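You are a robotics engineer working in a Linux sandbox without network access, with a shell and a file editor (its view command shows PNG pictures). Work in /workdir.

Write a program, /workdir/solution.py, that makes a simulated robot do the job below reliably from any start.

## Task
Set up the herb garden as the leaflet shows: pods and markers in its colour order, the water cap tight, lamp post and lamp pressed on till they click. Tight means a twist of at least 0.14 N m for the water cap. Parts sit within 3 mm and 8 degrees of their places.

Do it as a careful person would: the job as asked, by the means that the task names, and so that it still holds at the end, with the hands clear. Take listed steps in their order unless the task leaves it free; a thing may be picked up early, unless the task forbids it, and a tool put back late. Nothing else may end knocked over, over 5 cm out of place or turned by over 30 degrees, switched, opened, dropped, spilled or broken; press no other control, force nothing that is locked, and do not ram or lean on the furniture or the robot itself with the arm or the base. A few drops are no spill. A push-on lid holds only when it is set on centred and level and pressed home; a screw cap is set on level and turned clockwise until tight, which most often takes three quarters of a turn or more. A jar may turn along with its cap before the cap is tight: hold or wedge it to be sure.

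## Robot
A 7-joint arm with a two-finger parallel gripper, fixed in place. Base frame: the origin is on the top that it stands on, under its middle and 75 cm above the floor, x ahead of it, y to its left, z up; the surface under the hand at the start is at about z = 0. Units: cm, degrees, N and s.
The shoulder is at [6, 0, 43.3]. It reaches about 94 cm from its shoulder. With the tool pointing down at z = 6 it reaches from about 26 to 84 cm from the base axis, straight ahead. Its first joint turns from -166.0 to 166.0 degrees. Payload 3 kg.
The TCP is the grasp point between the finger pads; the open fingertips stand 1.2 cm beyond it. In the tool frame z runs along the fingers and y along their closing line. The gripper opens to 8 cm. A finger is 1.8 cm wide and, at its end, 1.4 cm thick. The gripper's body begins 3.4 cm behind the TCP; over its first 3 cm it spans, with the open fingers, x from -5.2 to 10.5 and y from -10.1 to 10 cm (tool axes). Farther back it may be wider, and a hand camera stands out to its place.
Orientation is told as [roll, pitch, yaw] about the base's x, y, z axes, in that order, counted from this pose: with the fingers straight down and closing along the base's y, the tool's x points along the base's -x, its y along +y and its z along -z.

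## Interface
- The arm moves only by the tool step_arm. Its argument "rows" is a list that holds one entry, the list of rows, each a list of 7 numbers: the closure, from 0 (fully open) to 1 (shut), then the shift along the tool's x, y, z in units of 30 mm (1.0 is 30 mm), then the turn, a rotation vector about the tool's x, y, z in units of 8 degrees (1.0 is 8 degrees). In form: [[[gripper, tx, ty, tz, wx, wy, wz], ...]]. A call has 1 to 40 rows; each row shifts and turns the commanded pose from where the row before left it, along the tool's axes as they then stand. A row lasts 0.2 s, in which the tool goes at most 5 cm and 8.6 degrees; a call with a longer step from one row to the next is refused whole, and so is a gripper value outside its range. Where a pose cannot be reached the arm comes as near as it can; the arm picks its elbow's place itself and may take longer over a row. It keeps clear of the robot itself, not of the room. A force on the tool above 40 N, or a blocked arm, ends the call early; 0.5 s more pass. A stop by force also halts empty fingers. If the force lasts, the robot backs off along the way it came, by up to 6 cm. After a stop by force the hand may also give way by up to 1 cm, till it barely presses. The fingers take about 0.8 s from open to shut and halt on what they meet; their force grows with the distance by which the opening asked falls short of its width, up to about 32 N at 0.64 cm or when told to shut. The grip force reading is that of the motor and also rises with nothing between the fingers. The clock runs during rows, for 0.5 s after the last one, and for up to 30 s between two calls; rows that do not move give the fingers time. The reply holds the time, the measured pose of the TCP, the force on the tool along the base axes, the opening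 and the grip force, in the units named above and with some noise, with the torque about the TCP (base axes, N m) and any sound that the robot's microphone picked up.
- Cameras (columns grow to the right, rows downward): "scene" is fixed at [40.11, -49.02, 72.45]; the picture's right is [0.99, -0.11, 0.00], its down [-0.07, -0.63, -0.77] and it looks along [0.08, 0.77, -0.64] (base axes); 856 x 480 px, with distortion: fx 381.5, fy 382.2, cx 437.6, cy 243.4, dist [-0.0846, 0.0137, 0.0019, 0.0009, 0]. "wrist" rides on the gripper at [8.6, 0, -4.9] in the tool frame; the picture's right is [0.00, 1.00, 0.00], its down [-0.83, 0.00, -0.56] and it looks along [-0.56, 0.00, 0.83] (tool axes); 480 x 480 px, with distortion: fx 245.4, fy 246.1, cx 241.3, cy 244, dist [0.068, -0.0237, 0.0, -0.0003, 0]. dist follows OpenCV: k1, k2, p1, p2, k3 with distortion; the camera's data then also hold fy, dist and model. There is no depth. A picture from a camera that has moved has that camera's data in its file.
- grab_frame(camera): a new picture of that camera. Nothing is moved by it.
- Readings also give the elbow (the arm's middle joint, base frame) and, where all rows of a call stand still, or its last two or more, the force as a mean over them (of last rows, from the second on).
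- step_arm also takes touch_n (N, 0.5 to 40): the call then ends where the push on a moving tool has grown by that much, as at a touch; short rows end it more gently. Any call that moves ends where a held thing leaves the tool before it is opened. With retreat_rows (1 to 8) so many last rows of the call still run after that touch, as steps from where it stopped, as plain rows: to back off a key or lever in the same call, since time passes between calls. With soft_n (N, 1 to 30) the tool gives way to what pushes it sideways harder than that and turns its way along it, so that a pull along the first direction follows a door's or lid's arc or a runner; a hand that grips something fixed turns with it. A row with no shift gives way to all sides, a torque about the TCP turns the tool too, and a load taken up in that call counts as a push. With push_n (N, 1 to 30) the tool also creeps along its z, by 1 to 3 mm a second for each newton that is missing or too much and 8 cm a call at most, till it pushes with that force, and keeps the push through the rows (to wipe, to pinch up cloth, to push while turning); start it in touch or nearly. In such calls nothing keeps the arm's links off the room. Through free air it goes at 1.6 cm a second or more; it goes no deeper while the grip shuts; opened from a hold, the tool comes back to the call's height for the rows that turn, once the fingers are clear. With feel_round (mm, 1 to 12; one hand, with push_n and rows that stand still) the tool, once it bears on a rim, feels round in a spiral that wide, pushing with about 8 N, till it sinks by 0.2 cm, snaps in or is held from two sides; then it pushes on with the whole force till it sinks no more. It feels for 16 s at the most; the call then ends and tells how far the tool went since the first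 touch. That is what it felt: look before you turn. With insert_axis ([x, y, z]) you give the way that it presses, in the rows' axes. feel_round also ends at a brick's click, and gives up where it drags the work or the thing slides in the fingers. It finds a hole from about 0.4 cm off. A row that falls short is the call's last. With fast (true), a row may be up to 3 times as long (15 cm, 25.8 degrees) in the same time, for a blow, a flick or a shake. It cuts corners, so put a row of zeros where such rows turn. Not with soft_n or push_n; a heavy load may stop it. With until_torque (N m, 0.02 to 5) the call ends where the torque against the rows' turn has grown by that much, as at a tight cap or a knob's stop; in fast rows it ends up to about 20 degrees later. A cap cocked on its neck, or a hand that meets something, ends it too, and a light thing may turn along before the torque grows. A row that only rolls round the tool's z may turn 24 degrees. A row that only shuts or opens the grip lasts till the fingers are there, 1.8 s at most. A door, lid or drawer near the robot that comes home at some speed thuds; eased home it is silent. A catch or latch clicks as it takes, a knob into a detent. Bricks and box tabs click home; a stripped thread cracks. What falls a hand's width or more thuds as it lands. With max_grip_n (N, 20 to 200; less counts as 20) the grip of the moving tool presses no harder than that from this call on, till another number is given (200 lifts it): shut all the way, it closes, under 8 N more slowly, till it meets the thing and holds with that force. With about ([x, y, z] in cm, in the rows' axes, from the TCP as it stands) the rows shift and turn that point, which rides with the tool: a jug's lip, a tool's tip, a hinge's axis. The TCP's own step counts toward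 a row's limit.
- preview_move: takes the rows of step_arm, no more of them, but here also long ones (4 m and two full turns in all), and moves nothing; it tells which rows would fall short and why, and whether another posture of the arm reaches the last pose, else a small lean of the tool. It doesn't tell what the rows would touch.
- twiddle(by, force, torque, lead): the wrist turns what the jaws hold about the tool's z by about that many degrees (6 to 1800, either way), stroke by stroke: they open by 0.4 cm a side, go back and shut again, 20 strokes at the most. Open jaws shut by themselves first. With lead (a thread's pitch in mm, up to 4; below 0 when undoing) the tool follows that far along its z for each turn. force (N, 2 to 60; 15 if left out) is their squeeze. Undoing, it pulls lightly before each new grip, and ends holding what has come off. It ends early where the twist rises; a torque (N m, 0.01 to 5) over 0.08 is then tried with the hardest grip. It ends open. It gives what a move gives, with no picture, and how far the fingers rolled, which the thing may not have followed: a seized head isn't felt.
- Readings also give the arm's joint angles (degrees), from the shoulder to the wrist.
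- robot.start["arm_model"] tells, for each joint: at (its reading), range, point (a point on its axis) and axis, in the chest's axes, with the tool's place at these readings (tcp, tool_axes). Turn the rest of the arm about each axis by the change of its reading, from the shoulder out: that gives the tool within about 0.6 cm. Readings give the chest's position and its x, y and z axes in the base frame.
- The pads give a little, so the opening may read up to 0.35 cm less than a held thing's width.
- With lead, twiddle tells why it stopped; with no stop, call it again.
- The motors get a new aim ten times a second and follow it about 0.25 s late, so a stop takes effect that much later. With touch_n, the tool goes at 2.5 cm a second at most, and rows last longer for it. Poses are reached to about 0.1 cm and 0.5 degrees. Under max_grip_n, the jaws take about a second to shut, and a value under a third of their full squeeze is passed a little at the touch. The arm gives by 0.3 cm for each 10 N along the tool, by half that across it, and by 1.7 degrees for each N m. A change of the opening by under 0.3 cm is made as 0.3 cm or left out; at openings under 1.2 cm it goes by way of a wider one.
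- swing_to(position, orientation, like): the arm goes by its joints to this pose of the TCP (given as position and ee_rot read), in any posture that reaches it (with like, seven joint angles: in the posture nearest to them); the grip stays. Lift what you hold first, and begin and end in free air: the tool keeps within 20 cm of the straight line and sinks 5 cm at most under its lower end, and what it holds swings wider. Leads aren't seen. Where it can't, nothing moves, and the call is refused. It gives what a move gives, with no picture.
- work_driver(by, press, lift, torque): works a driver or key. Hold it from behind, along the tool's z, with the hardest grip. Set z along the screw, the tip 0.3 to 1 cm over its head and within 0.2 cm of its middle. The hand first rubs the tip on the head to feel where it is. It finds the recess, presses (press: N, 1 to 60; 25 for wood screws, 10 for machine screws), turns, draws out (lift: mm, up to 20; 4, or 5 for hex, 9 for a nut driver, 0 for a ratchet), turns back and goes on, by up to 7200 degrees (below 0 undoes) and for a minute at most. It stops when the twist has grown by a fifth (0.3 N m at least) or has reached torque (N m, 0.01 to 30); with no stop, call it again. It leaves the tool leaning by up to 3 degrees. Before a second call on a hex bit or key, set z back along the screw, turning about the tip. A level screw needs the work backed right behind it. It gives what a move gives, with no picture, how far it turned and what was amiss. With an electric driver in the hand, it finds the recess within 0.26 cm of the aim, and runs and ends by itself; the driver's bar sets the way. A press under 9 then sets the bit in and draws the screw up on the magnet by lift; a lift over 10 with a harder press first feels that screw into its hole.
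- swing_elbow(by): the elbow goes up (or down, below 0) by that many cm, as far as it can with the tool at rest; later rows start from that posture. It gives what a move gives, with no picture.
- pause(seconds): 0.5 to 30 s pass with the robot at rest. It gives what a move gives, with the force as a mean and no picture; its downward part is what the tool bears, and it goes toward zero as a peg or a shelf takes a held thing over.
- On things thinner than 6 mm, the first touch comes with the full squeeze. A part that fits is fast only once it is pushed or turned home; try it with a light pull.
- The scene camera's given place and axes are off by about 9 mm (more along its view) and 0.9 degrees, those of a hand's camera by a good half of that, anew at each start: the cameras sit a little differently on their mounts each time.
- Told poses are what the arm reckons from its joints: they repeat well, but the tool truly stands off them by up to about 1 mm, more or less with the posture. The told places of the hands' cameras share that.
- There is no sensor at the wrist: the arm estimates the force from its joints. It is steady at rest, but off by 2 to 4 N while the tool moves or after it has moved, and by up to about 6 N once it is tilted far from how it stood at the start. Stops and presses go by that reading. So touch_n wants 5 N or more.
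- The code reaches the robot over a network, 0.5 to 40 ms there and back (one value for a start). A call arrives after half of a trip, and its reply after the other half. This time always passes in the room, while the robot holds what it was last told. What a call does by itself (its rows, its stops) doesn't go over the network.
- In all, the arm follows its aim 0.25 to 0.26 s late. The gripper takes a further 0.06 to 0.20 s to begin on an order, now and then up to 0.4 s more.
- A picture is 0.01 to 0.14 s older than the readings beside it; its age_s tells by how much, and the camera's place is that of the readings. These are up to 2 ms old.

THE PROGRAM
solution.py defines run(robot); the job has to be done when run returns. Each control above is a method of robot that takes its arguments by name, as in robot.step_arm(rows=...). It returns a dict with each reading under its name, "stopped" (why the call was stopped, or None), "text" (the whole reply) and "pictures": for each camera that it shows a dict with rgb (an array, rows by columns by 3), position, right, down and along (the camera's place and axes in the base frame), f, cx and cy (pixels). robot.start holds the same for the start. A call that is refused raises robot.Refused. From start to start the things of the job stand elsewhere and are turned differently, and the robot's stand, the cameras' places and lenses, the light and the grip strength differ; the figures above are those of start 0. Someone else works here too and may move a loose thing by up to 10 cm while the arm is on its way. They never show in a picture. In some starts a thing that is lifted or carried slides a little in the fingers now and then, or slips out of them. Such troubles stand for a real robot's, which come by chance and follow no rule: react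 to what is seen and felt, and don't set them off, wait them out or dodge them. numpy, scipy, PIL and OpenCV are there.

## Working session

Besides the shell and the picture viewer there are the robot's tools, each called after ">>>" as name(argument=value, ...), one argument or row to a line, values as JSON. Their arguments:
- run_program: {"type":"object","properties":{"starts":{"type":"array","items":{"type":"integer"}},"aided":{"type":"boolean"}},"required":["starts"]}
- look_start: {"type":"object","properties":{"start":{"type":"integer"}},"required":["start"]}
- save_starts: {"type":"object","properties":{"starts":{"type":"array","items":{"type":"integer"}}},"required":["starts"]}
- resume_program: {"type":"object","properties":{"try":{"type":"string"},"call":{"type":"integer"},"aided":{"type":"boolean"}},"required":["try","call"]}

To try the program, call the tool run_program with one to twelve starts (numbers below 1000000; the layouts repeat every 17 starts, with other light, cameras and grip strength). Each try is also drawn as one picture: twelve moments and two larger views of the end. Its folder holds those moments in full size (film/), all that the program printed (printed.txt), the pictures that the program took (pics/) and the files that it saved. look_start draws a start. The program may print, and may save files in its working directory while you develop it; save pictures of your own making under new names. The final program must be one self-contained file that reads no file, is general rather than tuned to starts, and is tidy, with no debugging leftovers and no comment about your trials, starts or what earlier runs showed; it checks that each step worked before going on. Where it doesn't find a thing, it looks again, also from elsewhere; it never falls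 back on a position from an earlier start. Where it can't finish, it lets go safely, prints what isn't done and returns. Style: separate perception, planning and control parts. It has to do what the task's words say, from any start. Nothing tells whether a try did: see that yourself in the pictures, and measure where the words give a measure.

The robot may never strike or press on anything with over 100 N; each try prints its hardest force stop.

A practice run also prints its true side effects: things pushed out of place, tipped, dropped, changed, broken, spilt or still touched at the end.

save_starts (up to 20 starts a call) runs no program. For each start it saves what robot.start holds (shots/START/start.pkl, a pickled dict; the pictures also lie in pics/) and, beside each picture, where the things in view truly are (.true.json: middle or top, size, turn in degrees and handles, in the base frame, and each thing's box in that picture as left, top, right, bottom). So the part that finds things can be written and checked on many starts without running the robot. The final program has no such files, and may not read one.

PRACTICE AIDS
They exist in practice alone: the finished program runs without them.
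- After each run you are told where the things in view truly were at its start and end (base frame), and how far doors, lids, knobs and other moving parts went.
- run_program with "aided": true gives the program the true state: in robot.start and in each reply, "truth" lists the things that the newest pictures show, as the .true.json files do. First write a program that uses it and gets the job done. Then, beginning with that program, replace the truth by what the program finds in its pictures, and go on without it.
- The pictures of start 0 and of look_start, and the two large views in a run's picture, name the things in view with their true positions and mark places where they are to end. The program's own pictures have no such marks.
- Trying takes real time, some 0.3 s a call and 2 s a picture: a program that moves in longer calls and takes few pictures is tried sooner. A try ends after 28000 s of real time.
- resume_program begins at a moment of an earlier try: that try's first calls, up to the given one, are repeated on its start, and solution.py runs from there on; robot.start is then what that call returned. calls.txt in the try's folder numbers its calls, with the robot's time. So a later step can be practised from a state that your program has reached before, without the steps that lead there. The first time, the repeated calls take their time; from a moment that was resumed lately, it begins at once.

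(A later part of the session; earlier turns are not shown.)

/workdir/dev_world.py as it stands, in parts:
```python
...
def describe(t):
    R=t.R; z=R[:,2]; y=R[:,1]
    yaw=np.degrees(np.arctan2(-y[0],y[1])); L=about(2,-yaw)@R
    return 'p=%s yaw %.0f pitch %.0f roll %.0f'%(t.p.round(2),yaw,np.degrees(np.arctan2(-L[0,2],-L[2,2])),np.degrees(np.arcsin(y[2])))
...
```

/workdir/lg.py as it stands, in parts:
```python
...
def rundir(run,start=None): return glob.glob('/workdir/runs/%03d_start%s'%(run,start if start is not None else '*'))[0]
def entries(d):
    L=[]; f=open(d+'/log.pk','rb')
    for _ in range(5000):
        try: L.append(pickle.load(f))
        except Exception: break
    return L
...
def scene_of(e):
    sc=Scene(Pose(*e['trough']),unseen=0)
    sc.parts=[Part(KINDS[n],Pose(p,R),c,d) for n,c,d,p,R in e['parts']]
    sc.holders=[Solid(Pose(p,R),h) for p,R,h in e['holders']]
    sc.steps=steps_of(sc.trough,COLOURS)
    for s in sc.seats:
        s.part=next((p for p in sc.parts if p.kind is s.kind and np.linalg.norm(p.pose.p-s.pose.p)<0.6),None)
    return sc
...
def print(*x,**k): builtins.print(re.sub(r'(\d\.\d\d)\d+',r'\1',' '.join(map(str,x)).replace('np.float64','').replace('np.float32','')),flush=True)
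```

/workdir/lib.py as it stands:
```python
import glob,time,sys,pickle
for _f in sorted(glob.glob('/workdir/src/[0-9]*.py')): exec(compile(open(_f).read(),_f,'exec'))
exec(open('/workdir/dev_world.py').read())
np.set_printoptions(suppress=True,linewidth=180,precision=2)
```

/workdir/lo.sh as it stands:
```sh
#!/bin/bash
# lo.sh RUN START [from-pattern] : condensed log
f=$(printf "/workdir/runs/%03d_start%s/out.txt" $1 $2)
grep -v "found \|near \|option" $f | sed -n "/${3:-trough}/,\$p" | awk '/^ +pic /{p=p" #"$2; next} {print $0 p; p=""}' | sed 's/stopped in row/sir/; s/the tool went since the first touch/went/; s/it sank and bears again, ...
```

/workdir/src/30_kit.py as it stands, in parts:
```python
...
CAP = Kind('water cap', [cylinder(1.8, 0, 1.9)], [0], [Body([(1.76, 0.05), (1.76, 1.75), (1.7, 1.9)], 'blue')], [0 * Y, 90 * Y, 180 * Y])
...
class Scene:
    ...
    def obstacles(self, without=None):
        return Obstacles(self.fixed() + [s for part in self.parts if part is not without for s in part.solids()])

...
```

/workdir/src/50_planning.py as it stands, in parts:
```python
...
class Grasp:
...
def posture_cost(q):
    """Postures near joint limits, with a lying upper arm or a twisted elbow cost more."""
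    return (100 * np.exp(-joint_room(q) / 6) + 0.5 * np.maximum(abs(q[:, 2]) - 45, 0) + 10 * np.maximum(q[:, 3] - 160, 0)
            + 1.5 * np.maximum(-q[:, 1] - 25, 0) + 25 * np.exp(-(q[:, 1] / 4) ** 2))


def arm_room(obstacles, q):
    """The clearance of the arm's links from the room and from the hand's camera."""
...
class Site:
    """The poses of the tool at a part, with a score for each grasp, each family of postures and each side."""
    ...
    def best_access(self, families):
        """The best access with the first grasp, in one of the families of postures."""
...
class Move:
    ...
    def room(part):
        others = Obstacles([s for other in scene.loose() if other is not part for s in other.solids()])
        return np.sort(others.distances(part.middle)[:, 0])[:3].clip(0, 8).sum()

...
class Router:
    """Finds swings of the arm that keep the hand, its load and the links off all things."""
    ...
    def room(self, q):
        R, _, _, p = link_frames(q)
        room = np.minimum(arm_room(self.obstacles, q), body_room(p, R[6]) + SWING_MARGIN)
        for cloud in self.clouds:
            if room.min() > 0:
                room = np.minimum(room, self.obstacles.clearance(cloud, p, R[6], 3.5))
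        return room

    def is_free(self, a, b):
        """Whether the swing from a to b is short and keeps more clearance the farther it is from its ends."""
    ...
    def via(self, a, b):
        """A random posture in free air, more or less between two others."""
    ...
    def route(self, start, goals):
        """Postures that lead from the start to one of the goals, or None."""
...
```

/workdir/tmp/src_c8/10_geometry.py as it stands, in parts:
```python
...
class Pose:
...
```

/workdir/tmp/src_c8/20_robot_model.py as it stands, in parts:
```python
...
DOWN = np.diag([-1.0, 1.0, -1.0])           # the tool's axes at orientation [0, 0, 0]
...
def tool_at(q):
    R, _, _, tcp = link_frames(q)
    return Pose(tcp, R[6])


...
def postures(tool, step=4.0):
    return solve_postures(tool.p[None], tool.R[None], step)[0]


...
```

```bash
cd /workdir && W=230 N=400 ./lo.sh 27 206 | tail -32; echo; W=260 N=400 ./lo.sh 27 201 | tail -36; cat tmp/br.py
```

```text
 track [-0.01 -0.01] 0.16 0.93 162 #103
 seated float gauge [ 0.03 0.01 -0. ] 0.61 10
 == 1038 s (real 1669) water cap [17.55 11.21 2.1 ] seat score -4.8 width 3.60
 access p=[17.55 11.21 3.25] yaw -10 pitch 30 roll 0 leg [2.8 2.8 4. ] [126. 64. -64. 163. 94. 85. -22.]
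 access p=[33.77 1.13 11.7 ] yaw -40 pitch 30 roll 0 leg [0. 0. 5.6] [-109. 81. 80. 155. -65. 82. 80.]
 track [0. 0.] 0.16 0.00 0 #104
 locate water cap [0.02 0.03 0. ] [0. 0. 0.] 0.82 30 / 0.82 30
 weak lamp [24.5 14.59 2.5 ] Match(share=(0.31), visible=(95.4), views=0)
 locate water cap [-0. -0. 0.] [0. 0. 0.] 0.82 30 / 0.00 0 #105
 gripped 3.46 [-0.7 -1.3 1.1]
 held: staying 0.40 slid 0.42 foot [0.05 0.03 0. ] turn [-0.22 -0.26 -0.17] stayed [0.04 0.02 0. ] #106
 track [0.09 0. ] 0.06 0.85 188
 1067.3 [33.77 1.15 11.63] F [0.9, -1.1, -3.3] gap 3.46 ['sir 15: TOUCH']
 lowered -0.06 of 0.50
 track [-0.01 0.03] 0.02 0.84 224 #107
 seated water cap [-0.01 0.04 0.02] 0.90 26
 access p=[33.82 1.16 11.8 ] yaw 40 pitch -0 roll 0 leg [0. 0. 5.6] [ -34. 15. 44. 148. 154. -24. -187.]
1072 s: no way to [33.8 1.2 11.8]
 access p=[33.82 1.16 11.8 ] yaw 60 pitch -0 roll 0 leg [0. 0. 5.6] [ -42. 17. 53. 149. 147. -25. -199.]
1072 s: no way to [33.8 1.2 11.8]
 access p=[33.82 1.16 11.8 ] yaw -70 pitch -0 roll 0 leg [0. 0. 5.6] [-35. 15. 45. 148. 153. -24. -76.]
1072 s: no way to [33.8 1.2 11.8]
 access p=[33.82 1.16 11.8 ] yaw 20 pitch -0 roll 0 leg [0. 0. 5.6] [ -35. 15. 45. 148. 153. -24. -166.]
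1072 s: no way to [33.8 1.2 11.8]
 access p=[33.82 1.16 11.8 ] yaw -90 pitch -0 roll 0 leg [0. 0. 5.6] [-33. 15. 43. 148. 155. -23. -58.]
1072 s: no way to [33.8 1.2 11.8]
 access p=[33.82 1.16 11.8 ] yaw -110 pitch -0 roll 0 leg [0. 0. 5.6] [-34. 15. 44. 148. 154. -24. -37.]
1072 s: no way to [33.8 1.2 11.8]
 access p=[33.82 1.16 11.8 ] yaw 110 pitch -0 roll 0 leg [0. 0. 5.6] [-29. 14. 38. 147. 158. -23. 98.]
1072 s: no way to [33.8 1.2 11.8]
Not done: water cap, lamp post, lamp
end 1072 s, real 1729 s

 track [-0. -0.01] -0.71 0.96 212 #107
 seated purple marker [-0.04 -0.03 0.03] 0.84 26
 == 1056 s (real 1710) red marker [18.19 4.12 3.4 ] station score -6.2 width 3.60
 access p=[18.82 4.07 5.78] yaw -4 pitch 47 roll 0 leg [2.3 0.7 4.9] [-96. 81. 64. 158. -69. 93. 62.]
 access p=[33.58 0.02 12.83] yaw -31 pitch 47 roll 0 leg [0. 0. 5.4] [ 34. 12. -42. 148. 24. 71. 2.]
 preview [-82.2 55.1 61.5 160.5 -53.9 69.4 51.1] would fall short: row 4, 5 (row 4: the arm would meet the robot's body; short by 0.7 cm and 0.0 degrees; no clear posture reaches the last pose from here; it does with the tool turned by [-10.0, 1.0, 11.0] degre
1068 s: no way to [18.8 4.1 5.8]
 == 1068 s (real 1726) red marker [18.19 4.12 3.4 ] station score -9.2 width 3.60
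 access p=[18.82 4.07 5.78] yaw -4 pitch 47 roll 0 leg [2.3 0.7 4.9] [-96. 81. 64. 158. -69. 93. 62.]
 access p=[33.58 0.02 12.83] yaw -31 pitch 47 roll 0 leg [0. 0. 5.4] [ 34. 12. -42. 148. 24. 71. 2.]
 preview [-82.2 55. 61.5 160.5 -53.8 69.4 51.1] would fall short: row 4, 5 (row 4: the arm would meet the robot's body; short by 0.7 cm and 0.0 degrees; no clear posture reaches the last pose from here; it does with the tool turned by [-10.0, 1.0, 11.0] degree
1074 s: no way to [18.8 4.1 5.8]
 == 1074 s (real 1736) red marker [18.19 4.12 3.4 ] station score -12.2 width 3.60
 access p=[18.82 4.07 5.78] yaw -4 pitch 47 roll 0 leg [2.3 0.7 4.9] [-96. 81. 64. 158. -69. 93. 62.]
 access p=[33.58 0.02 12.83] yaw -31 pitch 47 roll 0 leg [0. 0. 5.4] [ 34. 12. -42. 148. 24. 71. 2.]
 preview [-82.2 55. 61.5 160.5 -53.8 69.4 51.1] would fall short: row 4, 5 (row 4: the arm would meet the robot's body; short by 0.7 cm and 0.0 degrees; no clear posture reaches the last pose from here; it does with the tool turned by [-10.0, 1.0, 11.0] degree
1079 s: no way to [18.8 4.1 5.8]
 == 1079 s (real 1744) red marker [18.19 4.12 3.4 ] station score -15.2 width 3.60
 access p=[18.82 4.07 5.78] yaw -4 pitch 47 roll 0 leg [2.3 0.7 4.9] [-96. 81. 64. 158. -69. 93. 62.]
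 access p=[33.58 0.02 12.83] yaw -31 pitch 47 roll 0 leg [0. 0. 5.4] [ 34. 12. -42. 148. 24. 71. 2.]
 preview [-82.2 55. 61.5 160.5 -53.8 69.4 51.1] would fall short: row 4, 5 (row 4: the arm would meet the robot's body; short by 0.7 cm and 0.0 degrees; no clear posture reaches the last pose from here; it does with the tool turned by [-10.0, 1.0, 11.0] degree
1085 s: no way to [18.8 4.1 5.8]
 track [-0.03 -0.1 ] -0.80 0.95 421 #108 #109 #110
 missing []
 track [-0.01 0.01] -0.83 0.96 413 #111 #112 #113
 missing []
 track [ 0.01 -0. ] -0.79 0.95 419 #114 #115 #116
 missing []
 track [-0. 0.] -0.85 0.95 417 #117 #118 #119
 missing []
 track [-0.01 -0.04] -0.87 0.95 417 #120 #121 #122
 missing []
 track [0. 0.06] -0.82 0.96 419 #123 #124 #125
 missing []
Not done: red marker, float gauge, water cap, lamp post, lamp
end 1234 s, real 1981 s
exec(open('lib.py').read()); exec(open('lg.py').read())
rows=[]
for f in glob.glob('runs/02[67]_start*/out.txt'):
    L=open(f).read().split('\n')
    for i,l in enumerate(L):
        if l.startswith('  == '):
            m=re.search(r'p=\[\s*(\S+)\s+(\S+)\s+(\S+?)\s*\] yaw (\S+) pitch (\S+) roll',L[i+1]); x,y,z,yaw,pit=map(float,m.groups())
            t=tool_pose((x,y,z),yaw,pit); v=off_axis(t(KEPT_OFF[:,:3]))-KEPT_OFF[:,3]
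            nxt=[]
            for k in L[i+3:i+12]:
                if k.startswith('  == '): break
                nxt.append(k)
            bad=any('no way' in k for k in nxt)
            if v.min()<0.6: rows.append((v.argmin(),round(v.min(),2),bad,f[5:17],l[20:60],(x,y,z,yaw,pit)))
for r in sorted(rows): print(*r)
```

```bash
cd /workdir && cat > tmp/rt.py <<'E'
exec(open('lib.py').read()); exec(open('lg.py').read())
L=entries(rundir(27,206)); e=L[107]; sc=scene_of(e); print(e['q'], e['gap'])
ob=sc.obstacles()
r=Router(ob,round(e['gap'],1)); print('room',r.room(e['q'][None]), arm_room(ob,e['q'][None]))
cap=[p for p in sc.parts if p.kind is CAP][0]
grasp = Grasp(Pose((cap.kind.height + 0.3) * Z, DOWN), 5.2, 5.2)
site = Site(sc.obstacles(cap), cap.kind, [cap.pose], cap.depth, [grasp], [])
acc=site.best_access([1]); print(describe(acc.way[0]),len(acc.postures))
for seed in range(6):
    r=Router(ob,5.0); r.random=np.random.default_rng(seed); t=time.time()
    path=r.route(e['q'],acc.postures); print(seed,'%.1f s'%(time.time()-t), path and np.array(path).round())
r=Router(ob,5.0)
g=acc.postures[posture_cost(acc.postures).argmin()]
n=0
for i in range(40):
    q=r.via(e['q'],g)
    if q is not None: print(q.round(),tool_at(q).p.round(),r.is_free(e['q'],q),r.is_free(g,q))
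E
timeout 300 python3 tmp/rt.py
```

```text
[ 89.1  55.7 -85.8 154.8  66.9  86.1 -17.3] 4.97
room [3.5] [7.09]
p=[33.84  1.14 19.4 ] yaw 40 pitch -0 roll 0 9
0 0.1 s None
1 0.1 s [[  54.   24.  -56.  156.   71.   33.  -58.]
 [ -41.   20.   41.  140.  153.  -24. -190.]
 [ -34.   15.   44.  148.  154.  -24. -187.]]
2 0.2 s [[  58.   53.  -68.  141.   91.   53.  -54.]
 [  40.   18.  -42.  154.   65.   28.  -58.]
 [ -34.   15.   44.  148.  154.  -24. -187.]]
3 0.1 s [[  77.   49.  -81.  150.   72.   67.  -40.]
 [  42.   -2.  -36.  144.  114.   45.  -84.]
 [ -34.   15.   44.  148.  154.  -24. -187.]]
4 0.2 s [[  96.    9.  -52.  141.   80.   88.  -45.]
 [  50.   19.  -40.  152.   65.   25.  -46.]
 [ -34.   15.   44.  148.  154.  -24. -187.]]
5 0.1 s [[  96.   33.  -86.  159.   71.   42.  -52.]
 [ 103.  -21.  -99.  152.  148.  -29. -136.]
 [ -34.   15.   44.  148.  154.  -24. -187.]]
[ -47.   12.   57.  149.  158.  -27. -190.] [33.  2. 22.] False True
[ -46.   21.   50.  144.  150.  -23. -160.] [37. -0. 19.] False True
[105.  68. -93. 157.  74.  96. -10.] [34.  6. 22.] True False
[ -65.   27.   57.  146.  153.  -24. -160.] [33. -3. 18.] False True
[ -31.   20.   33.  145.  150.  -19. -178.] [36. -3. 16.] False True
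[ -41.   18.   45.  139.  156.  -28. -178.] [39. -1. 21.] False True
[ 102.   58. -114.  144.   51.  101.   -4.] [39.  4. 36.] True False
[ 84.  57. -85. 158.  78.  72. -46.] [37. -6. 18.] True False
[ 74.  33. -70. 153.  70.  46. -40.] [41. -2. 16.] True False
[ 43.  43. -55. 145.  96.  27. -70.] [ 43. -20.  13.] True False
[ -40.   13.   59.  145.  157.  -29. -178.] [35.  6. 23.] False True
[  95.   59. -106.  145.   56.   95.  -10.] [41.  1. 32.] True False
[ -28.   25.   38.  135.  148.  -29. -184.] [41.  1. 18.] False True
[ -62.   13.   75.  145.  157.  -29. -178.] [36.  4. 24.] False True
[ -34.   14.   44.  146.  157.  -26. -190.] [35.  2. 20.] False True
[ -49.   22.   50.  146.  150.  -22. -148.] [34. -1. 17.] False True
[ -55.   25.   55.  144.  155.  -24. -154.] [35.  1. 18.] False True
[  98.   60. -105.  142.   58.   97.   -4.] [42.  5. 33.] True False
[ 73.  43. -78. 153.  64.  70. -34.] [36. -4. 17.] True False
```

```bash
cd /workdir && timeout 200 python3 tmp/br.py | awk '$2<0.25' | cut -c1-150; cat tmp/plan.py; cat tmp/lamp6.py
```

```text
0 0.04 False 026_start116 6) red marker [17.94  4.17  3.4 ] statio (18.77, 4.1, 5.57, -5.0, 47.0)
0 0.05 False 026_start112 7) red marker [17.98  4.08  3.4 ] statio (18.81, 4.02, 5.57, -5.0, 47.0)
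0 0.06 True 027_start201 10) red marker [18.19  4.12  3.4 ] stati (18.82, 4.07, 5.78, -4.0, 47.0)
0 0.06 True 027_start201 26) red marker [18.19  4.12  3.4 ] stati (18.82, 4.07, 5.78, -4.0, 47.0)
0 0.06 True 027_start201 36) red marker [18.19  4.12  3.4 ] stati (18.82, 4.07, 5.78, -4.0, 47.0)
0 0.06 True 027_start201 44) red marker [18.19  4.12  3.4 ] stati (18.82, 4.07, 5.78, -4.0, 47.0)
0 0.07 False 027_start201 9) purple marker [18.21 -0.9   3.4 ] sta (18.83, -0.9, 5.78, -0.0, 51.0)
0 0.08 False 026_start111 05) purple marker [18.02 -0.71  3.4 ] st (18.85, -0.7, 5.78, 0.0, 51.0)
0 0.08 False 026_start111 9) red marker [17.99  4.3   3.4 ] statio (18.41, 4.26, 5.78, -4.0, 49.0)
0 0.09 False 026_start35/ ) red marker [17.99  4.21  3.4 ] station (18.82, 4.15, 5.57, -4.0, 47.0)
0 0.09 False 026_start35/ 1) purple marker [18.02 -0.81  3.4 ] sta (18.85, -0.8, 5.78, 1.0, 51.0)
0 0.1 False 026_start112 7) purple marker [18.01 -0.92  3.4 ] sta (18.85, -0.92, 5.78, 0.0, 51.0)
0 0.11 False 027_start206 7) purple marker [18.04 -0.82  3.4 ] sta (18.87, -0.81, 5.78, 0.0, 51.0)
0 0.12 False 027_start202 7) purple marker [18.05 -0.81  3.4 ] sta (18.88, -0.8, 5.78, 0.0, 51.0)
0 0.12 False 027_start207 7) purple marker [18.04 -0.84  3.4 ] sta (18.88, -0.83, 5.78, 1.0, 51.0)
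0 0.15 False 026_start117 3) red marker [17.9   4.21  3.4 ] statio (18.53, 4.16, 6.2, -4.0, 49.0)
0 0.16 False 026_start117 5) purple marker [17.93 -0.78  3.4 ] sta (18.56, -0.77, 5.99, 1.0, 53.0)
0 0.18 False 026_start113 6) purple marker [17.96 -0.76  3.4 ] sta (18.58, -0.76, 5.99, 0.0, 53.0)
0 0.18 False 027_start205 5) purple marker [18.11 -0.78  3.4 ] sta (18.94, -0.77, 5.78, 1.0, 51.0)
0 0.19 False 026_start111 9) yellow marker [ 18.05 -10.72   3.4 ]  (18.05, -10.72, 5.99, 5.0, 5.0)
0 0.19 False 026_start113 5) red marker [17.96  4.22  3.4 ] statio (18.37, 4.19, 6.2, -5.0, 50.0)
0 0.19 False 027_start203 7) purple marker [18.12 -0.87  3.4 ] sta (18.95, -0.86, 5.78, 0.0, 51.0)
0 0.2 False 026_start116 5) purple marker [17.97 -0.87  3.4 ] sta (18.59, -0.86, 5.99, 1.0, 53.0)
0 0.22 False 026_start102 9) purple marker [18.  -0.8  3.4] statio (18.62, -0.8, 5.99, 0.0, 53.0)
0 0.22 False 026_start108 8) purple marker [17.92  4.41  3.4 ] sta (18.54, 4.41, 5.78, 0.0, 49.0)
0 0.23 False 026_start115 ) purple marker [18.    4.23  3.4 ] stat (18.63, 4.24, 5.78, 1.0, 49.0)
0 0.23 False 027_start207 9) red marker [18.01  4.16  3.4 ] statio (18.63, 4.12, 5.57, -4.0, 49.0)
0 0.23 False 027_start208 9) purple marker [18.01  4.22  3.4 ] sta (18.63, 4.22, 5.78, 0.0, 49.0)
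0 0.24 False 027_start209 7) purple marker [18.    4.26  3.4 ] sta (18.63, 4.27, 5.78, 1.0, 49.0)
1 0.04 True 026_start108 37) yellow marker [17.94 -5.62  3.4 ] st (18.15, -5.64, 5.78, 174.0, -15.0)
1 0.04 True 026_start108 58) yellow marker [17.94 -5.62  3.4 ] st (18.15, -5.64, 5.78, 174.0, -15.0)
1 0.04 True 026_start108 69) yellow marker [17.94 -5.62  3.4 ] st (18.15, -5.64, 5.78, 174.0, -15.0)
1 0.04 True 026_start108 79) yellow marker [17.94 -5.62  3.4 ] st (18.15, -5.64, 5.78, 174.0, -15.0)
1 0.11 False 026_start106 5) yellow marker [17.94 -5.75  3.4 ] sta (18.14, -5.77, 5.78, 175.0, -15.0)
1 0.12 False 027_start200 7) yellow marker [18.11 -5.84  3.4 ] sta (18.11, -5.84, 5.36, 175.0, -15.0)
1 0.13 False 027_start210 22) yellow marker [17.93 -5.81  3.4 ] st (18.13, -5.82, 5.78, 175.0, -15.0)
1 0.14 False 027_start209 7) yellow marker [17.98 -5.71  3.4 ] sta (18.19, -5.73, 5.78, 175.0, -15.0)
1 0.19 False 026_start115 8) yellow marker [17.98 -5.78  3.4 ] sta (18.19, -5.8, 5.78, 176.0, -15.0)
1 0.2 False 027_start208 0) yellow marker [18.   -5.78  3.4 ] sta (18.2, -5.8, 5.78, 176.0, -15.0)
1 0.22 False 026_start42/ 7) yellow marker [18.04 -5.77  3.4 ] sta (18.25, -5.79, 5.78, 175.0, -15.0)
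exec(open('lib.py').read())
import json,os
def layout(s):
    dy=5*(s in (4,5,6,8,12,13)); sc=known_scene([],dy); T={}
    fs=glob.glob('shots/%d/pics/*.true.json'%s); ts=[t for f in fs for t in json.load(open(f))['things']]
    for d in glob.glob('runs/021_start*')+['runs/020_start6','runs/020_start11']:
        if int(d.split('start')[1])%17==s: ts+=[t for l in pickle.load(open(d+'/log.pkl','rb')) for t in l['truth'] or []]
    for t in ts:
        k={'net pot':POT,'seed pod':POD,'pod dome':DOME}.get(t['name'])
        if k and all(np.linalg.norm(np.array(t['centre'])-p.middle)>1.5 for p in sc.parts):
            R=np.eye(3)
            if t['tilt']>45: R=about(2,(t['yaw']-90)%180+180 if k is DOME else (t['yaw'])%180+90)@about(1,t['tilt'])
            sc.parts.append(Part(k,Pose(np.array(t['centre'])-R[:,2]*k.height/2,R),COLOURS[sum(p.kind is POD for p in sc.parts)%4] if k is POD else ''))
    f='tmp/parts_%d.pkl'%s
    if os.path.exists(f):
        for n,c,d,p,R in pickle.load(open(f,'rb')):
            for q in sc.parts:
                if q.kind.name==n and not q.upright and np.linalg.norm(q.middle-p-R[:,2]*q.kind.height/2)<1:
                    if q.kind is DOME and R[1,2]>0: continue
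                    q.pose=Pose(q.middle-R[:,2]*q.kind.height/2,R)
    sc.steps=steps_of(sc.trough,COLOURS); return sc
_p=print
VERB=os.environ.get('V')
def print(*a):
    if VERB: _p(*a)
for s in map(int,os.environ['S'].split()):
    sc=layout(s); out=[]; t0=time.time()
    A=int(os.environ.get('A',0))
    for step in sc.steps[:A]:
        for x in step:
            p=next((p for p in sc.loose() if (p.kind,p.colour)==(x.kind,x.colour)),None)
            if p: sc.parts.remove(p)
            x.part=x.filled(); sc.parts.append(x.part)
    for step in sc.steps[int(os.environ.get('A',0)):int(os.environ.get('B',9))]:
        for _ in range(12):
            seats=[x for x in step if not x.part]
            if not seats: break
            if not any((p.kind,p.colour)==(x.kind,x.colour) for p in sc.loose() for x in seats): out.append('(no %s)'%seats[0].kind.name); break
            t=time.time(); m=plan_move(sc,seats,[])
            if not m: out.append('NOPLAN '+seats[0].kind.name); break
            if VERB: tell(sc,m.part,m.transfer)
            out.append('%s%s%s %.0f%s'%(str(m.part)[:3],'' if m.part.upright else '_','' if m.seat else '>st',m.transfer.score,' %.0fs'%(time.time()-t) if time.time()-t>5 else ''))
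            m.part.pose=m.transfer.place.goal; m.part.depth=m.lead; m.part.parkings+=1
            if m.seat: m.seat.part=m.part
    _p(s,'%.0fs'%(time.time()-t0),', '.join(out),flush=True)
exec(open('tmp/plan.py').read().split("for s in map")[0])
s=int(sys.argv[1]); dy=5*(s in (4,5,6,8,12,13))
def show(sc,m,t):
    T=m.transfer; q=T.pick.postures[posture_cost(T.pick.postures).argmin()]; ob=sc.obstacles(m.part)
    r=Router(ob,4.7,Cloud(T.grasp.pose.inv()(LAMP.cloud.points)))
    w=r.straight_way(q,T.place.way[0]) if T.pick.way[0].gap_to(T.place.way[0])[1]<30 else None
    rt=None if w else r.route(q,T.place.postures)
    _p('    %.1f'%T.score,describe(T.pick.way[2]),'clear %.2f'%ob.clearance(HAND,*stacked([T.pick.way[2]]),3)[0],(T.pick.way[0].p-T.pick.way[1].p).round(1),q.round(),'->',describe(T.place.way[2]),(T.place.way[0].p-T.place.way[1].p).round(1),'straight %.0f'%(w[0].p[2]-T.pick.way[0].p[2]) if w else 'route %s'%(rt and [tool_at(x).p.round().tolist() for x in rt]),'%.0fs'%(time.time()-t),flush=True)
for dx,y,flip in eval(sys.argv[2]):
    sc=layout(s)
    lamp=next(p for p in sc.parts if p.kind is LAMP); lamp.pose=Pose((24.45+dx,y+dy,1.2),about(2,flip))
    _p(s,lamp.pose.p)
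    for step in sc.steps[:3]:
        for x in step:
            p=next((p for p in sc.loose() if (p.kind,p.colour)==(x.kind,x.colour)),None)
            if p: sc.parts.remove(p)
            x.part=x.filled(); sc.parts.append(x.part)
    sc.move_trough(sc.trough.moved((-0.2,0,0)))
    for _ in range(3):
        t=time.time(); m=plan_ahead(sc,[])
        if not m: _p('    none %.0fs'%(time.time()-t)); break
        show(sc,m,t); lamp.pose=m.transfer.place.goal; lamp.parkings+=1
    for step in sc.steps[:7]:
        for x in step: x.part=x.filled()
    sc.parts=[x.part for x in sc.seats if x.part]+[lamp]; sc.move_trough(sc.trough.moved((-0.4,-0.2,0)))
    for _ in range(3):
        t=time.time(); m=plan_move(sc,sc.steps[7],[])
        if not m: _p('    NOPLAN'); break
        show(sc,m,t); lamp.pose=m.transfer.place.goal; lamp.parkings+=1
        if m.seat: break
```

```bash
cd /workdir && grep -h -A2 "== .* lamp \[" runs/02[4-7]_start*/out.txt | grep -A1 "== " | grep -v "^--" | paste - - | sed 's/  */ /g; s/(real [0-9]*)//; s/roll 0.*leg/leg/' | cut -c1-200; for s in 202 203 207 204; do W=200 N=14 ./lo.sh 27 $s "lamp \[" | grep -i "gripped\|held"; done
```

```text
 == 938 s  lamp [24.52 13.67 2.55] seat score -3.1 width 4.90	 access p=[24.52 13.67 4.4 ] yaw -180 pitch 30 leg [0. 0. 2.8] [ 99. 29. -39. 164. -154. 22. 41.]
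 == 1350 s  lamp [24.43 8.72 2.5 ] station score -5.3 width 4.90	 access p=[25.3 8.72 4.65] yaw -0 pitch -0 leg [0. 0. 5.6] [ 29. 18. 7. 158. 148. -4. -112.]
 == 1390 s  lamp [19.58 39.69 2.55] seat score 0.5 width 4.00	 access p=[19.58 39.83 3.5 ] yaw 90 pitch -0 leg [0. 0. 5.6] [124. 35. -41. 143. 67. 24. -67.]
 == 1241 s  lamp [24.35 13.74 2.5 ] seat score -6.3 width 4.90	 access p=[25.22 13.74 4.65] yaw -0 pitch -0 leg [1.6 1.2 2. ] [124. 49. -54. 163. 110. 40. -34.]
 == 1524 s  lamp [24.35 13.86 2.5 ] seat score -6.1 width 4.90	 access p=[25.22 13.86 4.65] yaw -0 pitch -0 leg [1.6 1.2 2. ] [124. 48. -54. 162. 110. 40. -34.]
 == 1454 s  lamp [24.43 8.82 2.5 ] station score -5.4 width 4.90	 access p=[25.29 8.82 4.65] yaw -0 pitch -0 leg [0. 0. 5.6] [ 29. 18. 7. 158. 148. -4. -112.]
 == 1479 s  lamp [24.55 8.83 2.5 ] station score -5.7 width 4.90	 access p=[23.11 8.83 4.35] yaw 0 pitch 12 leg [0. 0. 5.6] [ 2. 27. 26. 152. 156. -15. -130.]
 == 1491 s  lamp [24.55 8.82 2.5 ] station score -7.0 width 4.90	 access p=[25.13 8.82 4.65] yaw -180 pitch 21 leg [0. 0. 5.6] [ 17. 16. -2. 161. -152. 1. -13.]
 == 1491 s  lamp [24.55 8.82 2.5 ] station score -8.3 width 4.90	 access p=[22.53 8.82 4.35] yaw -180 pitch 15 leg [2.2 1.2 5. ] [ 16. 19. -0. 160. -148. 2. -16.]
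 == 1491 s  lamp [24.55 8.82 2.5 ] station score -8.3 width 4.90	 access p=[25.42 8.82 4.65] yaw 0 pitch -0 leg [0. 0. 5.6] [ 29. 18. 7. 158. 148. -4. -112.]
 == 1504 s  lamp [24.54 8.8 2.5 ] station score -8.6 width 4.90	 access p=[23.1 8.8 4.35] yaw 0 pitch 12 leg [0.6 0. 5.6] [ 1. 27. 26. 151. 156. -16. -130.]
 == 1516 s  lamp [24.54 8.81 2.5 ] station score -10.0 width 4.90	 access p=[25.11 8.81 4.65] yaw 180 pitch 21 leg [0. 0. 5.6] [ 17. 16. -2. 161. -152. 1. -13.]
 == 1564 s  lamp [ 43.65 -17.28 2.55] seat score 0.5 width 4.90	 access p=[ 43.65 -17.28 4.1 ] yaw -90 pitch -0 leg [0. 0. 5.6] [ 30. 34. -43. 144. 68. 24. 17.]
 == 1273 s  lamp [24.41 8.61 2.5 ] station score -5.4 width 4.90	 access p=[25.28 8.61 4.65] yaw -0 pitch -0 leg [0. 0. 5.6] [ 29. 18. 7. 159. 148. -4. -112.]
 == 1314 s  lamp [24.54 8.32 2.5 ] station score -5.4 width 4.90	 access p=[25.41 8.33 4.65] yaw 0 pitch -0 leg [0. 0. 5.6] [ 29. 18. 7. 159. 147. -4. -112.]
 == 1327 s  lamp [24.59 8.33 2.5 ] station score -5.7 width 4.90	 access p=[23.15 8.32 4.35] yaw 0 pitch 12 leg [0.6 0. 5.6] [ -1. 27. 28. 152. 152. -16. -127.]
 == 1339 s  lamp [24.59 8.34 2.5 ] station score -7.7 width 4.90	 access p=[25.46 8.34 4.65] yaw -180 pitch 18 leg [0. 0. 5.6] [ 15. 16. -2. 160. -151. 0. -16.]
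 == 1387 s  lamp [ 44.83 -17.47 2.55] seat score 0.5 width 4.90	 access p=[ 44.83 -17.47 4.1 ] yaw -90 pitch -0 leg [0. 0. 5.6] [ 27. 33. -40. 143. 64. 23. 20.]
 == 1422 s  lamp [ 45.82 -16.72 2.5 ] seat score 0.5 width 4.90	 access p=[ 45.82 -16.72 4.05] yaw -92 pitch -0 leg [0. 0. 5.6] [ 30. 35. -41. 142. 65. 25. 23.]
 == 1278 s  lamp [24.43 13.74 2.5 ] seat score -6.1 width 4.90	 access p=[25.3 13.74 4.65] yaw -0 pitch -0 leg [1.6 1.1 2. ] [124. 49. -54. 162. 110. 41. -34.]
 == 1281 s  lamp [24.39 8.61 2.5 ] station score -5.4 width 4.90	 access p=[25.26 8.61 4.65] yaw -0 pitch -0 leg [0. 0. 5.6] [ 29. 18. 7. 159. 148. -4. -112.]
 == 1325 s  lamp [19.57 39.71 2.55] seat score 0.5 width 4.00	 access p=[19.57 39.86 3.5 ] yaw 90 pitch -0 leg [0. 0. 5.6] [124. 35. -41. 143. 67. 24. -67.]
 == 1258 s  lamp [24.36 8.68 2.5 ] station score -6.8 width 4.90	 access p=[22.91 8.68 4.65] yaw -0 pitch 12 leg [ 0.6 -0. 5.6] [ 0. 27. 27. 152. 156. -16. -130.]
 == 1284 s  lamp [24.52 8.84 2.5 ] station score -6.9 width 4.90	 access p=[25.1 8.84 4.65] yaw 180 pitch 21 leg [0. 0. 5.6] [ 17. 16. -2. 161. -152. 1. -13.]
 == 1338 s  lamp [ 44.82 -17.34 2.55] seat score 0.3 width 4.90	 access p=[ 44.82 -17.34 4.1 ] yaw 90 pitch -0 leg [0. 0. 5.6] [-78. 35. 42. 143. -66. 25. -67.]
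 == 1214 s  lamp [24.41 8.68 2.5 ] station score -5.3 width 4.90	 access p=[25.28 8.68 4.65] yaw -0 pitch -0 leg [0. 0. 5.6] [ 29. 18. 7. 159. 148. -4. -112.]
 == 1244 s  lamp [24.21 2.09 2.5 ] station score -9.8 width 4.90	 access p=[22.19 2.08 4.35] yaw -180 pitch 6 leg [2. 0.3 2. ] [ -29. 25. 18. 164. -155. 16. -37.]
 == 1311 s  lamp [24.45 13.67 2.5 ] seat score -4.4 width 4.90	 access p=[24.45 13.67 4.35] yaw 180 pitch 30 leg [0. 2.9 4.8] [ 112. 29. -49. 161. -151. 14. 41.]
 == 1262 s  lamp [24.54 13.71 2.5 ] station score -7.2 width 4.90	 access p=[24.54 13.71 4.35] yaw 180 pitch 30 leg [0. 2.9 4.8] [ 112. 29. -49. 161. -151. 14. 41.]
 == 1308 s  lamp [18.05 42.85 2.55] seat score 0.5 width 4.00	 access p=[18.05 42.99 4.1 ] yaw 90 pitch 3 leg [0. 0. 5.6] [ 23. 36. 43. 138. -59. 30. 26.]
 == 1315 s  lamp [18.05 42.85 2.55] seat score 0.5 width 4.00	 access p=[18.05 42.99 4.1 ] yaw 90 pitch -0 leg [0. 0. 5.6] [127. 37. -43. 139. 64. 27. -61.]
 == 730 s  lamp [24.62 8.66 2.5 ] station score -10.4 width 4.90	 access p=[26.06 8.66 4.65] yaw -0 pitch -3 leg [0. 0. 5.6] [ 43. 18. -5. 159. 147. -1. -109.]
 == 553 s  lamp [24.47 8.72 2.5 ] station score -10.8 width 4.90	 access p=[23.32 8.72 4.65] yaw -180 pitch 6 leg [0. 2.9 4.8] [ 21. 17. 2. 162. -147. 5. -10.]
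 == 1293 s  lamp [24.48 14.68 2.5 ] station score -6.6 width 4.90	 access p=[24.48 14.68 4.35] yaw -180 pitch 30 leg [2. 1.6 5. ] [ 104. 27. -47. 161. -152. 16. 35.]
 == 1332 s  lamp [19.66 39.67 2.55] seat score 0.5 width 4.00	 access p=[19.67 39.82 3.5 ] yaw 90 pitch -0 leg [0. 0. 5.6] [124. 35. -41. 143. 67. 24. -67.]
 == 1341 s  lamp [19.66 39.67 2.55] seat score 0.1 width 4.00	 access p=[19.67 39.82 3.8 ] yaw 90 pitch 3 leg [0. 0. 5.6] [ 18. 35. 43. 142. -63. 28. 26.]
 == 537 s  lamp [24.48 8.67 2.5 ] station score -10.9 width 4.90	 access p=[23.33 8.67 4.65] yaw -180 pitch 6 leg [0. 2.9 4.8] [ 20. 17. 2. 162. -147. 6. -10.]
 == 1228 s  lamp [24.49 14.59 2.5 ] station score -6.7 width 4.90	 access p=[24.49 14.59 4.35] yaw 180 pitch 30 leg [0. 2.9 4.8] [ 113. 30. -49. 160. -150. 13. 41.]
 == 1272 s  lamp [17.85 40.67 2.55] seat score 0.5 width 4.00	 access p=[17.85 40.82 3.5 ] yaw 90 pitch -0 leg [0. 0. 5.6] [ 21. 36. 41. 142. -68. 25. 32.]
 == 1278 s  lamp [17.85 40.67 2.55] seat score 0.2 width 4.00	 access p=[17.85 40.82 3.8 ] yaw 90 pitch 3 leg [0. 0. 5.6] [ 19. 36. 44. 141. -64. 29. 29.]
 == 600 s  lamp [24.51 8.78 2.5 ] station score -11.1 width 4.90	 access p=[23.36 8.78 4.65] yaw 180 pitch 6 leg [0. 2.9 4.8] [ 21. 17. 2. 162. -147. 5. -10.]
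 == 520 s  lamp [24.51 8.7 2.5 ] station score -11.1 width 4.90	 access p=[25.38 8.69 4.65] yaw -0 pitch -0 leg [0. 0. 5.6] [ 29. 18. 7. 158. 148. -4. -112.]
 == 1176 s  lamp [24.56 14.69 2.5 ] station score -6.4 width 4.90	 access p=[24.56 14.69 4.35] yaw 180 pitch 30 leg [0. 2.9 4.8] [ 113. 30. -49. 160. -150. 13. 41.]
 == 1223 s  lamp [19.38 39.3 2.55] seat score 0.5 width 4.00	 access p=[19.38 39.45 3.5 ] yaw 90 pitch -0 leg [0. 0. 5.6] [ 13. 37. 45. 143. -72. 27. 32.]
 == 1229 s  lamp [19.38 39.3 2.55] seat score 0.1 width 4.00	 access p=[19.38 39.45 3.8 ] yaw 90 pitch 3 leg [0. 0. 5.6] [ 19. 34. 42. 143. -62. 27. 26.]
 == 560 s  lamp [24.46 8.68 2.5 ] station score -8.4 width 4.90	 access p=[23.31 8.68 4.35] yaw 180 pitch 12 leg [0. 0. 5.6] [ 15. 17. 0. 162. -152. 1. -13.]
 == 540 s  lamp [24.45 8.65 2.5 ] station score -11.0 width 4.90	 access p=[23.3 8.65 4.65] yaw 180 pitch 6 leg [0. 2.9 4.8] [ 20. 17. 2. 163. -147. 6. -10.]
 == 1234 s  lamp [24.4 14.57 2.5 ] station score -6.7 width 4.90	 access p=[24.69 14.57 4.35] yaw -180 pitch 30 leg [0. 2.9 4.8] [ 113. 30. -49. 160. -151. 13. 41.]
 == 1282 s  lamp [19.44 39.3 2.55] seat score 0.5 width 4.00	 access p=[19.44 39.44 3.5 ] yaw 90 pitch -0 leg [0. 0. 5.6] [ 14. 37. 45. 143. -72. 27. 32.]
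 == 1289 s  lamp [19.44 39.3 2.55] seat score 0.5 width 4.00	 access p=[19.44 39.44 3.5 ] yaw 90 pitch -0 leg [0. 0. 5.6] [ 14. 37. 45. 143. -72. 27. 32.]
 == 1292 s  lamp [24.44 13.72 2.5 ] station score -7.2 width 4.90	 access p=[24.44 13.72 4.35] yaw 180 pitch 30 leg [0. 2.9 4.8] [ 112. 29. -49. 161. -151. 14. 41.]
 == 1335 s  lamp [23.95 47.58 2.55] seat score 0.6 width 4.00	 access p=[23.95 47.43 3.8 ] yaw 90 pitch -0 leg [0. 0. 5.6] [118. 43. -43. 128. 60. 32. -61.]
 == 1343 s  lamp [23.95 47.58 2.55] seat score 0.0 width 4.00	 access p=[23.95 47.72 3.8 ] yaw 90 pitch 9 leg [0. 0. 5.6] [ 26. 43. 41. 123. -50. 43. 14.]
 == 1311 s  lamp [24.42 13.74 2.5 ] station score -7.3 width 4.90	 access p=[24.42 13.74 4.35] yaw 180 pitch 30 leg [0. 2.9 4.8] [ 113. 29. -49. 161. -151. 14. 41.]
 == 1352 s  lamp [23.36 47.41 2.55] seat score 0.6 width 4.00	 access p=[23.36 47.27 3.8 ] yaw 90 pitch -0 leg [0. 0. 5.6] [119. 42. -43. 129. 60. 32. -61.]
 == 1361 s  lamp [23.36 47.41 2.55] seat score 0.6 width 4.00	 access p=[23.36 47.27 3.5 ] yaw 90 pitch -0 leg [0. 0. 5.6] [118. 42. -42. 129. 60. 31. -61.]
 == 1424 s  lamp [24.36 13.69 2.5 ] station score -7.5 width 4.90	 access p=[24.65 13.68 4.35] yaw 180 pitch 30 leg [0. 2.9 4.8] [ 112. 29. -49. 161. -152. 14. 41.]
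 == 1472 s  lamp [17.94 43.11 2.55] seat score 0.6 width 4.00	 access p=[17.94 43.25 4.1 ] yaw 90 pitch -0 leg [0. 0. 5.6] [129. 38. -44. 139. 65. 28. -61.]
 == 1478 s  lamp [17.94 43.11 2.55] seat score 0.6 width 4.00	 access p=[17.94 43.25 4.1 ] yaw 90 pitch -0 leg [0. 0. 5.6] [129. 38. -44. 139. 65. 28. -61.]
 gripped 4.76 [-1.7 0.7 -0.1]
 held: staying 0.52 slid 0.72 foot [-0.11 -0.01 -0.12] turn [ 0.03 2.28 -0.04] stayed [ 0. 0. -0.01] #67
 gripped 4.73 [0.6 0.7 0.9]
 held: staying 0.47 slid 0.73 foot [-0.27 -0.04 -0.21] turn [ 0.06 0.78 -0.03] stayed [-0.01 0. 0. ] #61
 gripped 4.74 [-1. -0.4 0.7]
 held: staying 0.55 slid 0.67 foot [-0.17 -0.04 -0.14] turn [0.13 0.92 0.22] stayed [-0.01 -0. 0. ] #66
 gripped 4.74 [ 2. -0.1 -0.2]
 625.4 [23.28 8.77 6.45] F [2.0, -0.8, -1.1] gap 2.33 ['sir 7: the held thing left the tool']
```

```bash
cd /workdir && grep -H "slipped\|has shifted\|left the tool" runs/02[2-7]_start*/out.txt | cut -c6-170; grep -n "sound\|heard" runs/027_start204/out.txt | head
```

```text
023_start34/out.txt:        509.1 [29.85 31.31 20.92] F [7.2, -7.4, -2.6] gap 0.0 ['heard: thud', 'stopped: the held thing left the tool']
023_start34/out.txt:509 s: the yellow pod slipped out of the fingers
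023_start34/out.txt:        986.7 [22.34 -0.86 11.46] F [1.9, 0.1, -1.1] gap 0.0 ['stopped: the held thing left the tool']
023_start34/out.txt:987 s: the green marker slipped out of the fingers
023_start34/out.txt:        1078.8 [22.79 -2.48 13.81] F [1.3, -1.7, -0.2] gap 0.0 ['stopped: the held thing left the tool']
023_start34/out.txt:1079 s: the purple marker slipped out of the fingers
023_start38/out.txt:        989.7 [32.    8.03 18.34] F [1.0, 0.8, -2.0] gap 0.0 ['stopped: the held thing left the tool']
023_start38/out.txt:990 s: the red marker slipped out of the fingers
023_start39/out.txt:        932.9 [33.56  5.7  13.51] F [-0.3, 0.5, 0.4] gap 0.5 ['the tool went since the first touch: [0.04, 0.27, -0.16]', 'stopped in row 3: the 
025_start42/out.txt:        118.5 [33.01 23.95 18.98] F [-0.1, -0.8, -1.3] gap 0.0 ['heard: thud', 'stopped: the held thing left the tool']
025_start42/out.txt:118 s: the red marker slipped out of the fingers
026_start102/out.txt:634 s: the yellow marker has shifted in the fingers
026_start102/out.txt:640 s: the yellow marker slipped out of the fingers
026_start106/out.txt:        1342.9 [41.08 -3.75 30.3 ] F [-0.7, 0.7, -0.1] gap 0.02 ['stopped: the held thing left the tool']
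026_start106/out.txt:1343 s: the lamp slipped out of the fingers
026_start112/out.txt:        1302.6 [25.26  8.39  6.66] F [-0.4, -1.9, -2.4] gap 0.0 ['stopped in row 7: the held thing left the tool']
026_start112/out.txt:1303 s: the lamp slipped out of the fingers
026_start112/out.txt:        1411.4 [ 46.69 -15.19  15.41] F [-1.5, -1.5, -1.7] gap 0.0 ['stopped: the held thing left the tool']
026_start112/out.txt:1411 s: the lamp slipped out of the fingers
026_start113/out.txt:        1344.0 [33.16  0.75 16.2 ] F [-1.3, 0.5, -0.7] gap 0.0 ['stopped in row 4: the held thing left the tool']
026_start113/out.txt:1344 s: the water cap slipped out of the fingers
026_start113/out.txt:        1380.4 [34.78  0.49 18.07] F [-1.3, 0.8, 0.3] gap 0.0 ['heard: thud', 'stopped: the held thing left the tool']
026_start113/out.txt:1380 s: the water cap slipped out of the fingers
026_start42/out.txt:        57.8 [24.57 46.82 13.12] F [-1.3, 0.7, -0.5] gap 2.32 ['stopped in row 5: the held thing left the tool']
026_start42/out.txt:58 s: the net pot has shifted in the fingers
026_start42/out.txt:59 s: the net pot slipped out of the fingers
026_start42/out.txt:        285.1 [18.38 43.15 25.  ] F [-2.5, -1.3, -0.9] gap 0.0 ['heard: thud', 'stopped: the held thing left the tool']
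026_start42/out.txt:285 s: the yellow pod slipped out of the fingers
027_start204/out.txt:        625.4 [23.28  8.77  6.45] F [2.0, -0.8, -1.1] gap 2.33 ['stopped in row 7: the held thing left the tool']
027_start204/out.txt:625 s: the lamp has shifted in the fingers
027_start204/out.txt:628 s: the lamp slipped out of the fingers
027_start209/out.txt:        583.0 [18.41  9.21  7.36] F [-0.7, -0.9, 1.0] gap 0.0 ['stopped in row 8: the held thing left the tool']
027_start209/out.txt:583 s: the red marker slipped out of the fingers
```

```bash
cd /workdir && ls runs/027_start204 runs/027_start204/film; tail -25 runs/027_start204/calls.txt | cut -c1-200
```

```text
runs/027_start204:
calls.txt
film
film.png
log.pk
out.txt
pics
printed.txt
solution.py

runs/027_start204/film:
00_0s.png
01_49s.png
02_73s.png
03_101s.png
04_130s.png
05_163s.png
06_218s.png
07_279s.png
08_348s.png
09_433s.png
10_541s.png
11_644s.png
373 599.8 s grab_frame
374 607.7 s swing_to
375 610.5 s swing_to
376 613.3 s swing_to
377 613.3 s preview_move
378 614.8 s step_arm
379 614.8 s grab_frame
380 617.9 s step_arm
381 618.9 s step_arm
382 619.8 s step_arm
383 619.8 s grab_frame
384 622.4 s step_arm
385 623.8 s step_arm
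386 625.4 s step_arm
387 627.7 s step_arm
388 629.4 s step_arm
389 631.1 s step_arm
390 633.5 s step_arm
391 634.9 s step_arm
392 636.5 s step_arm
393 638.0 s step_arm
394 639.6 s step_arm
395 640.7 s step_arm
396 642.5 s step_arm
397 643.7 s step_arm
```

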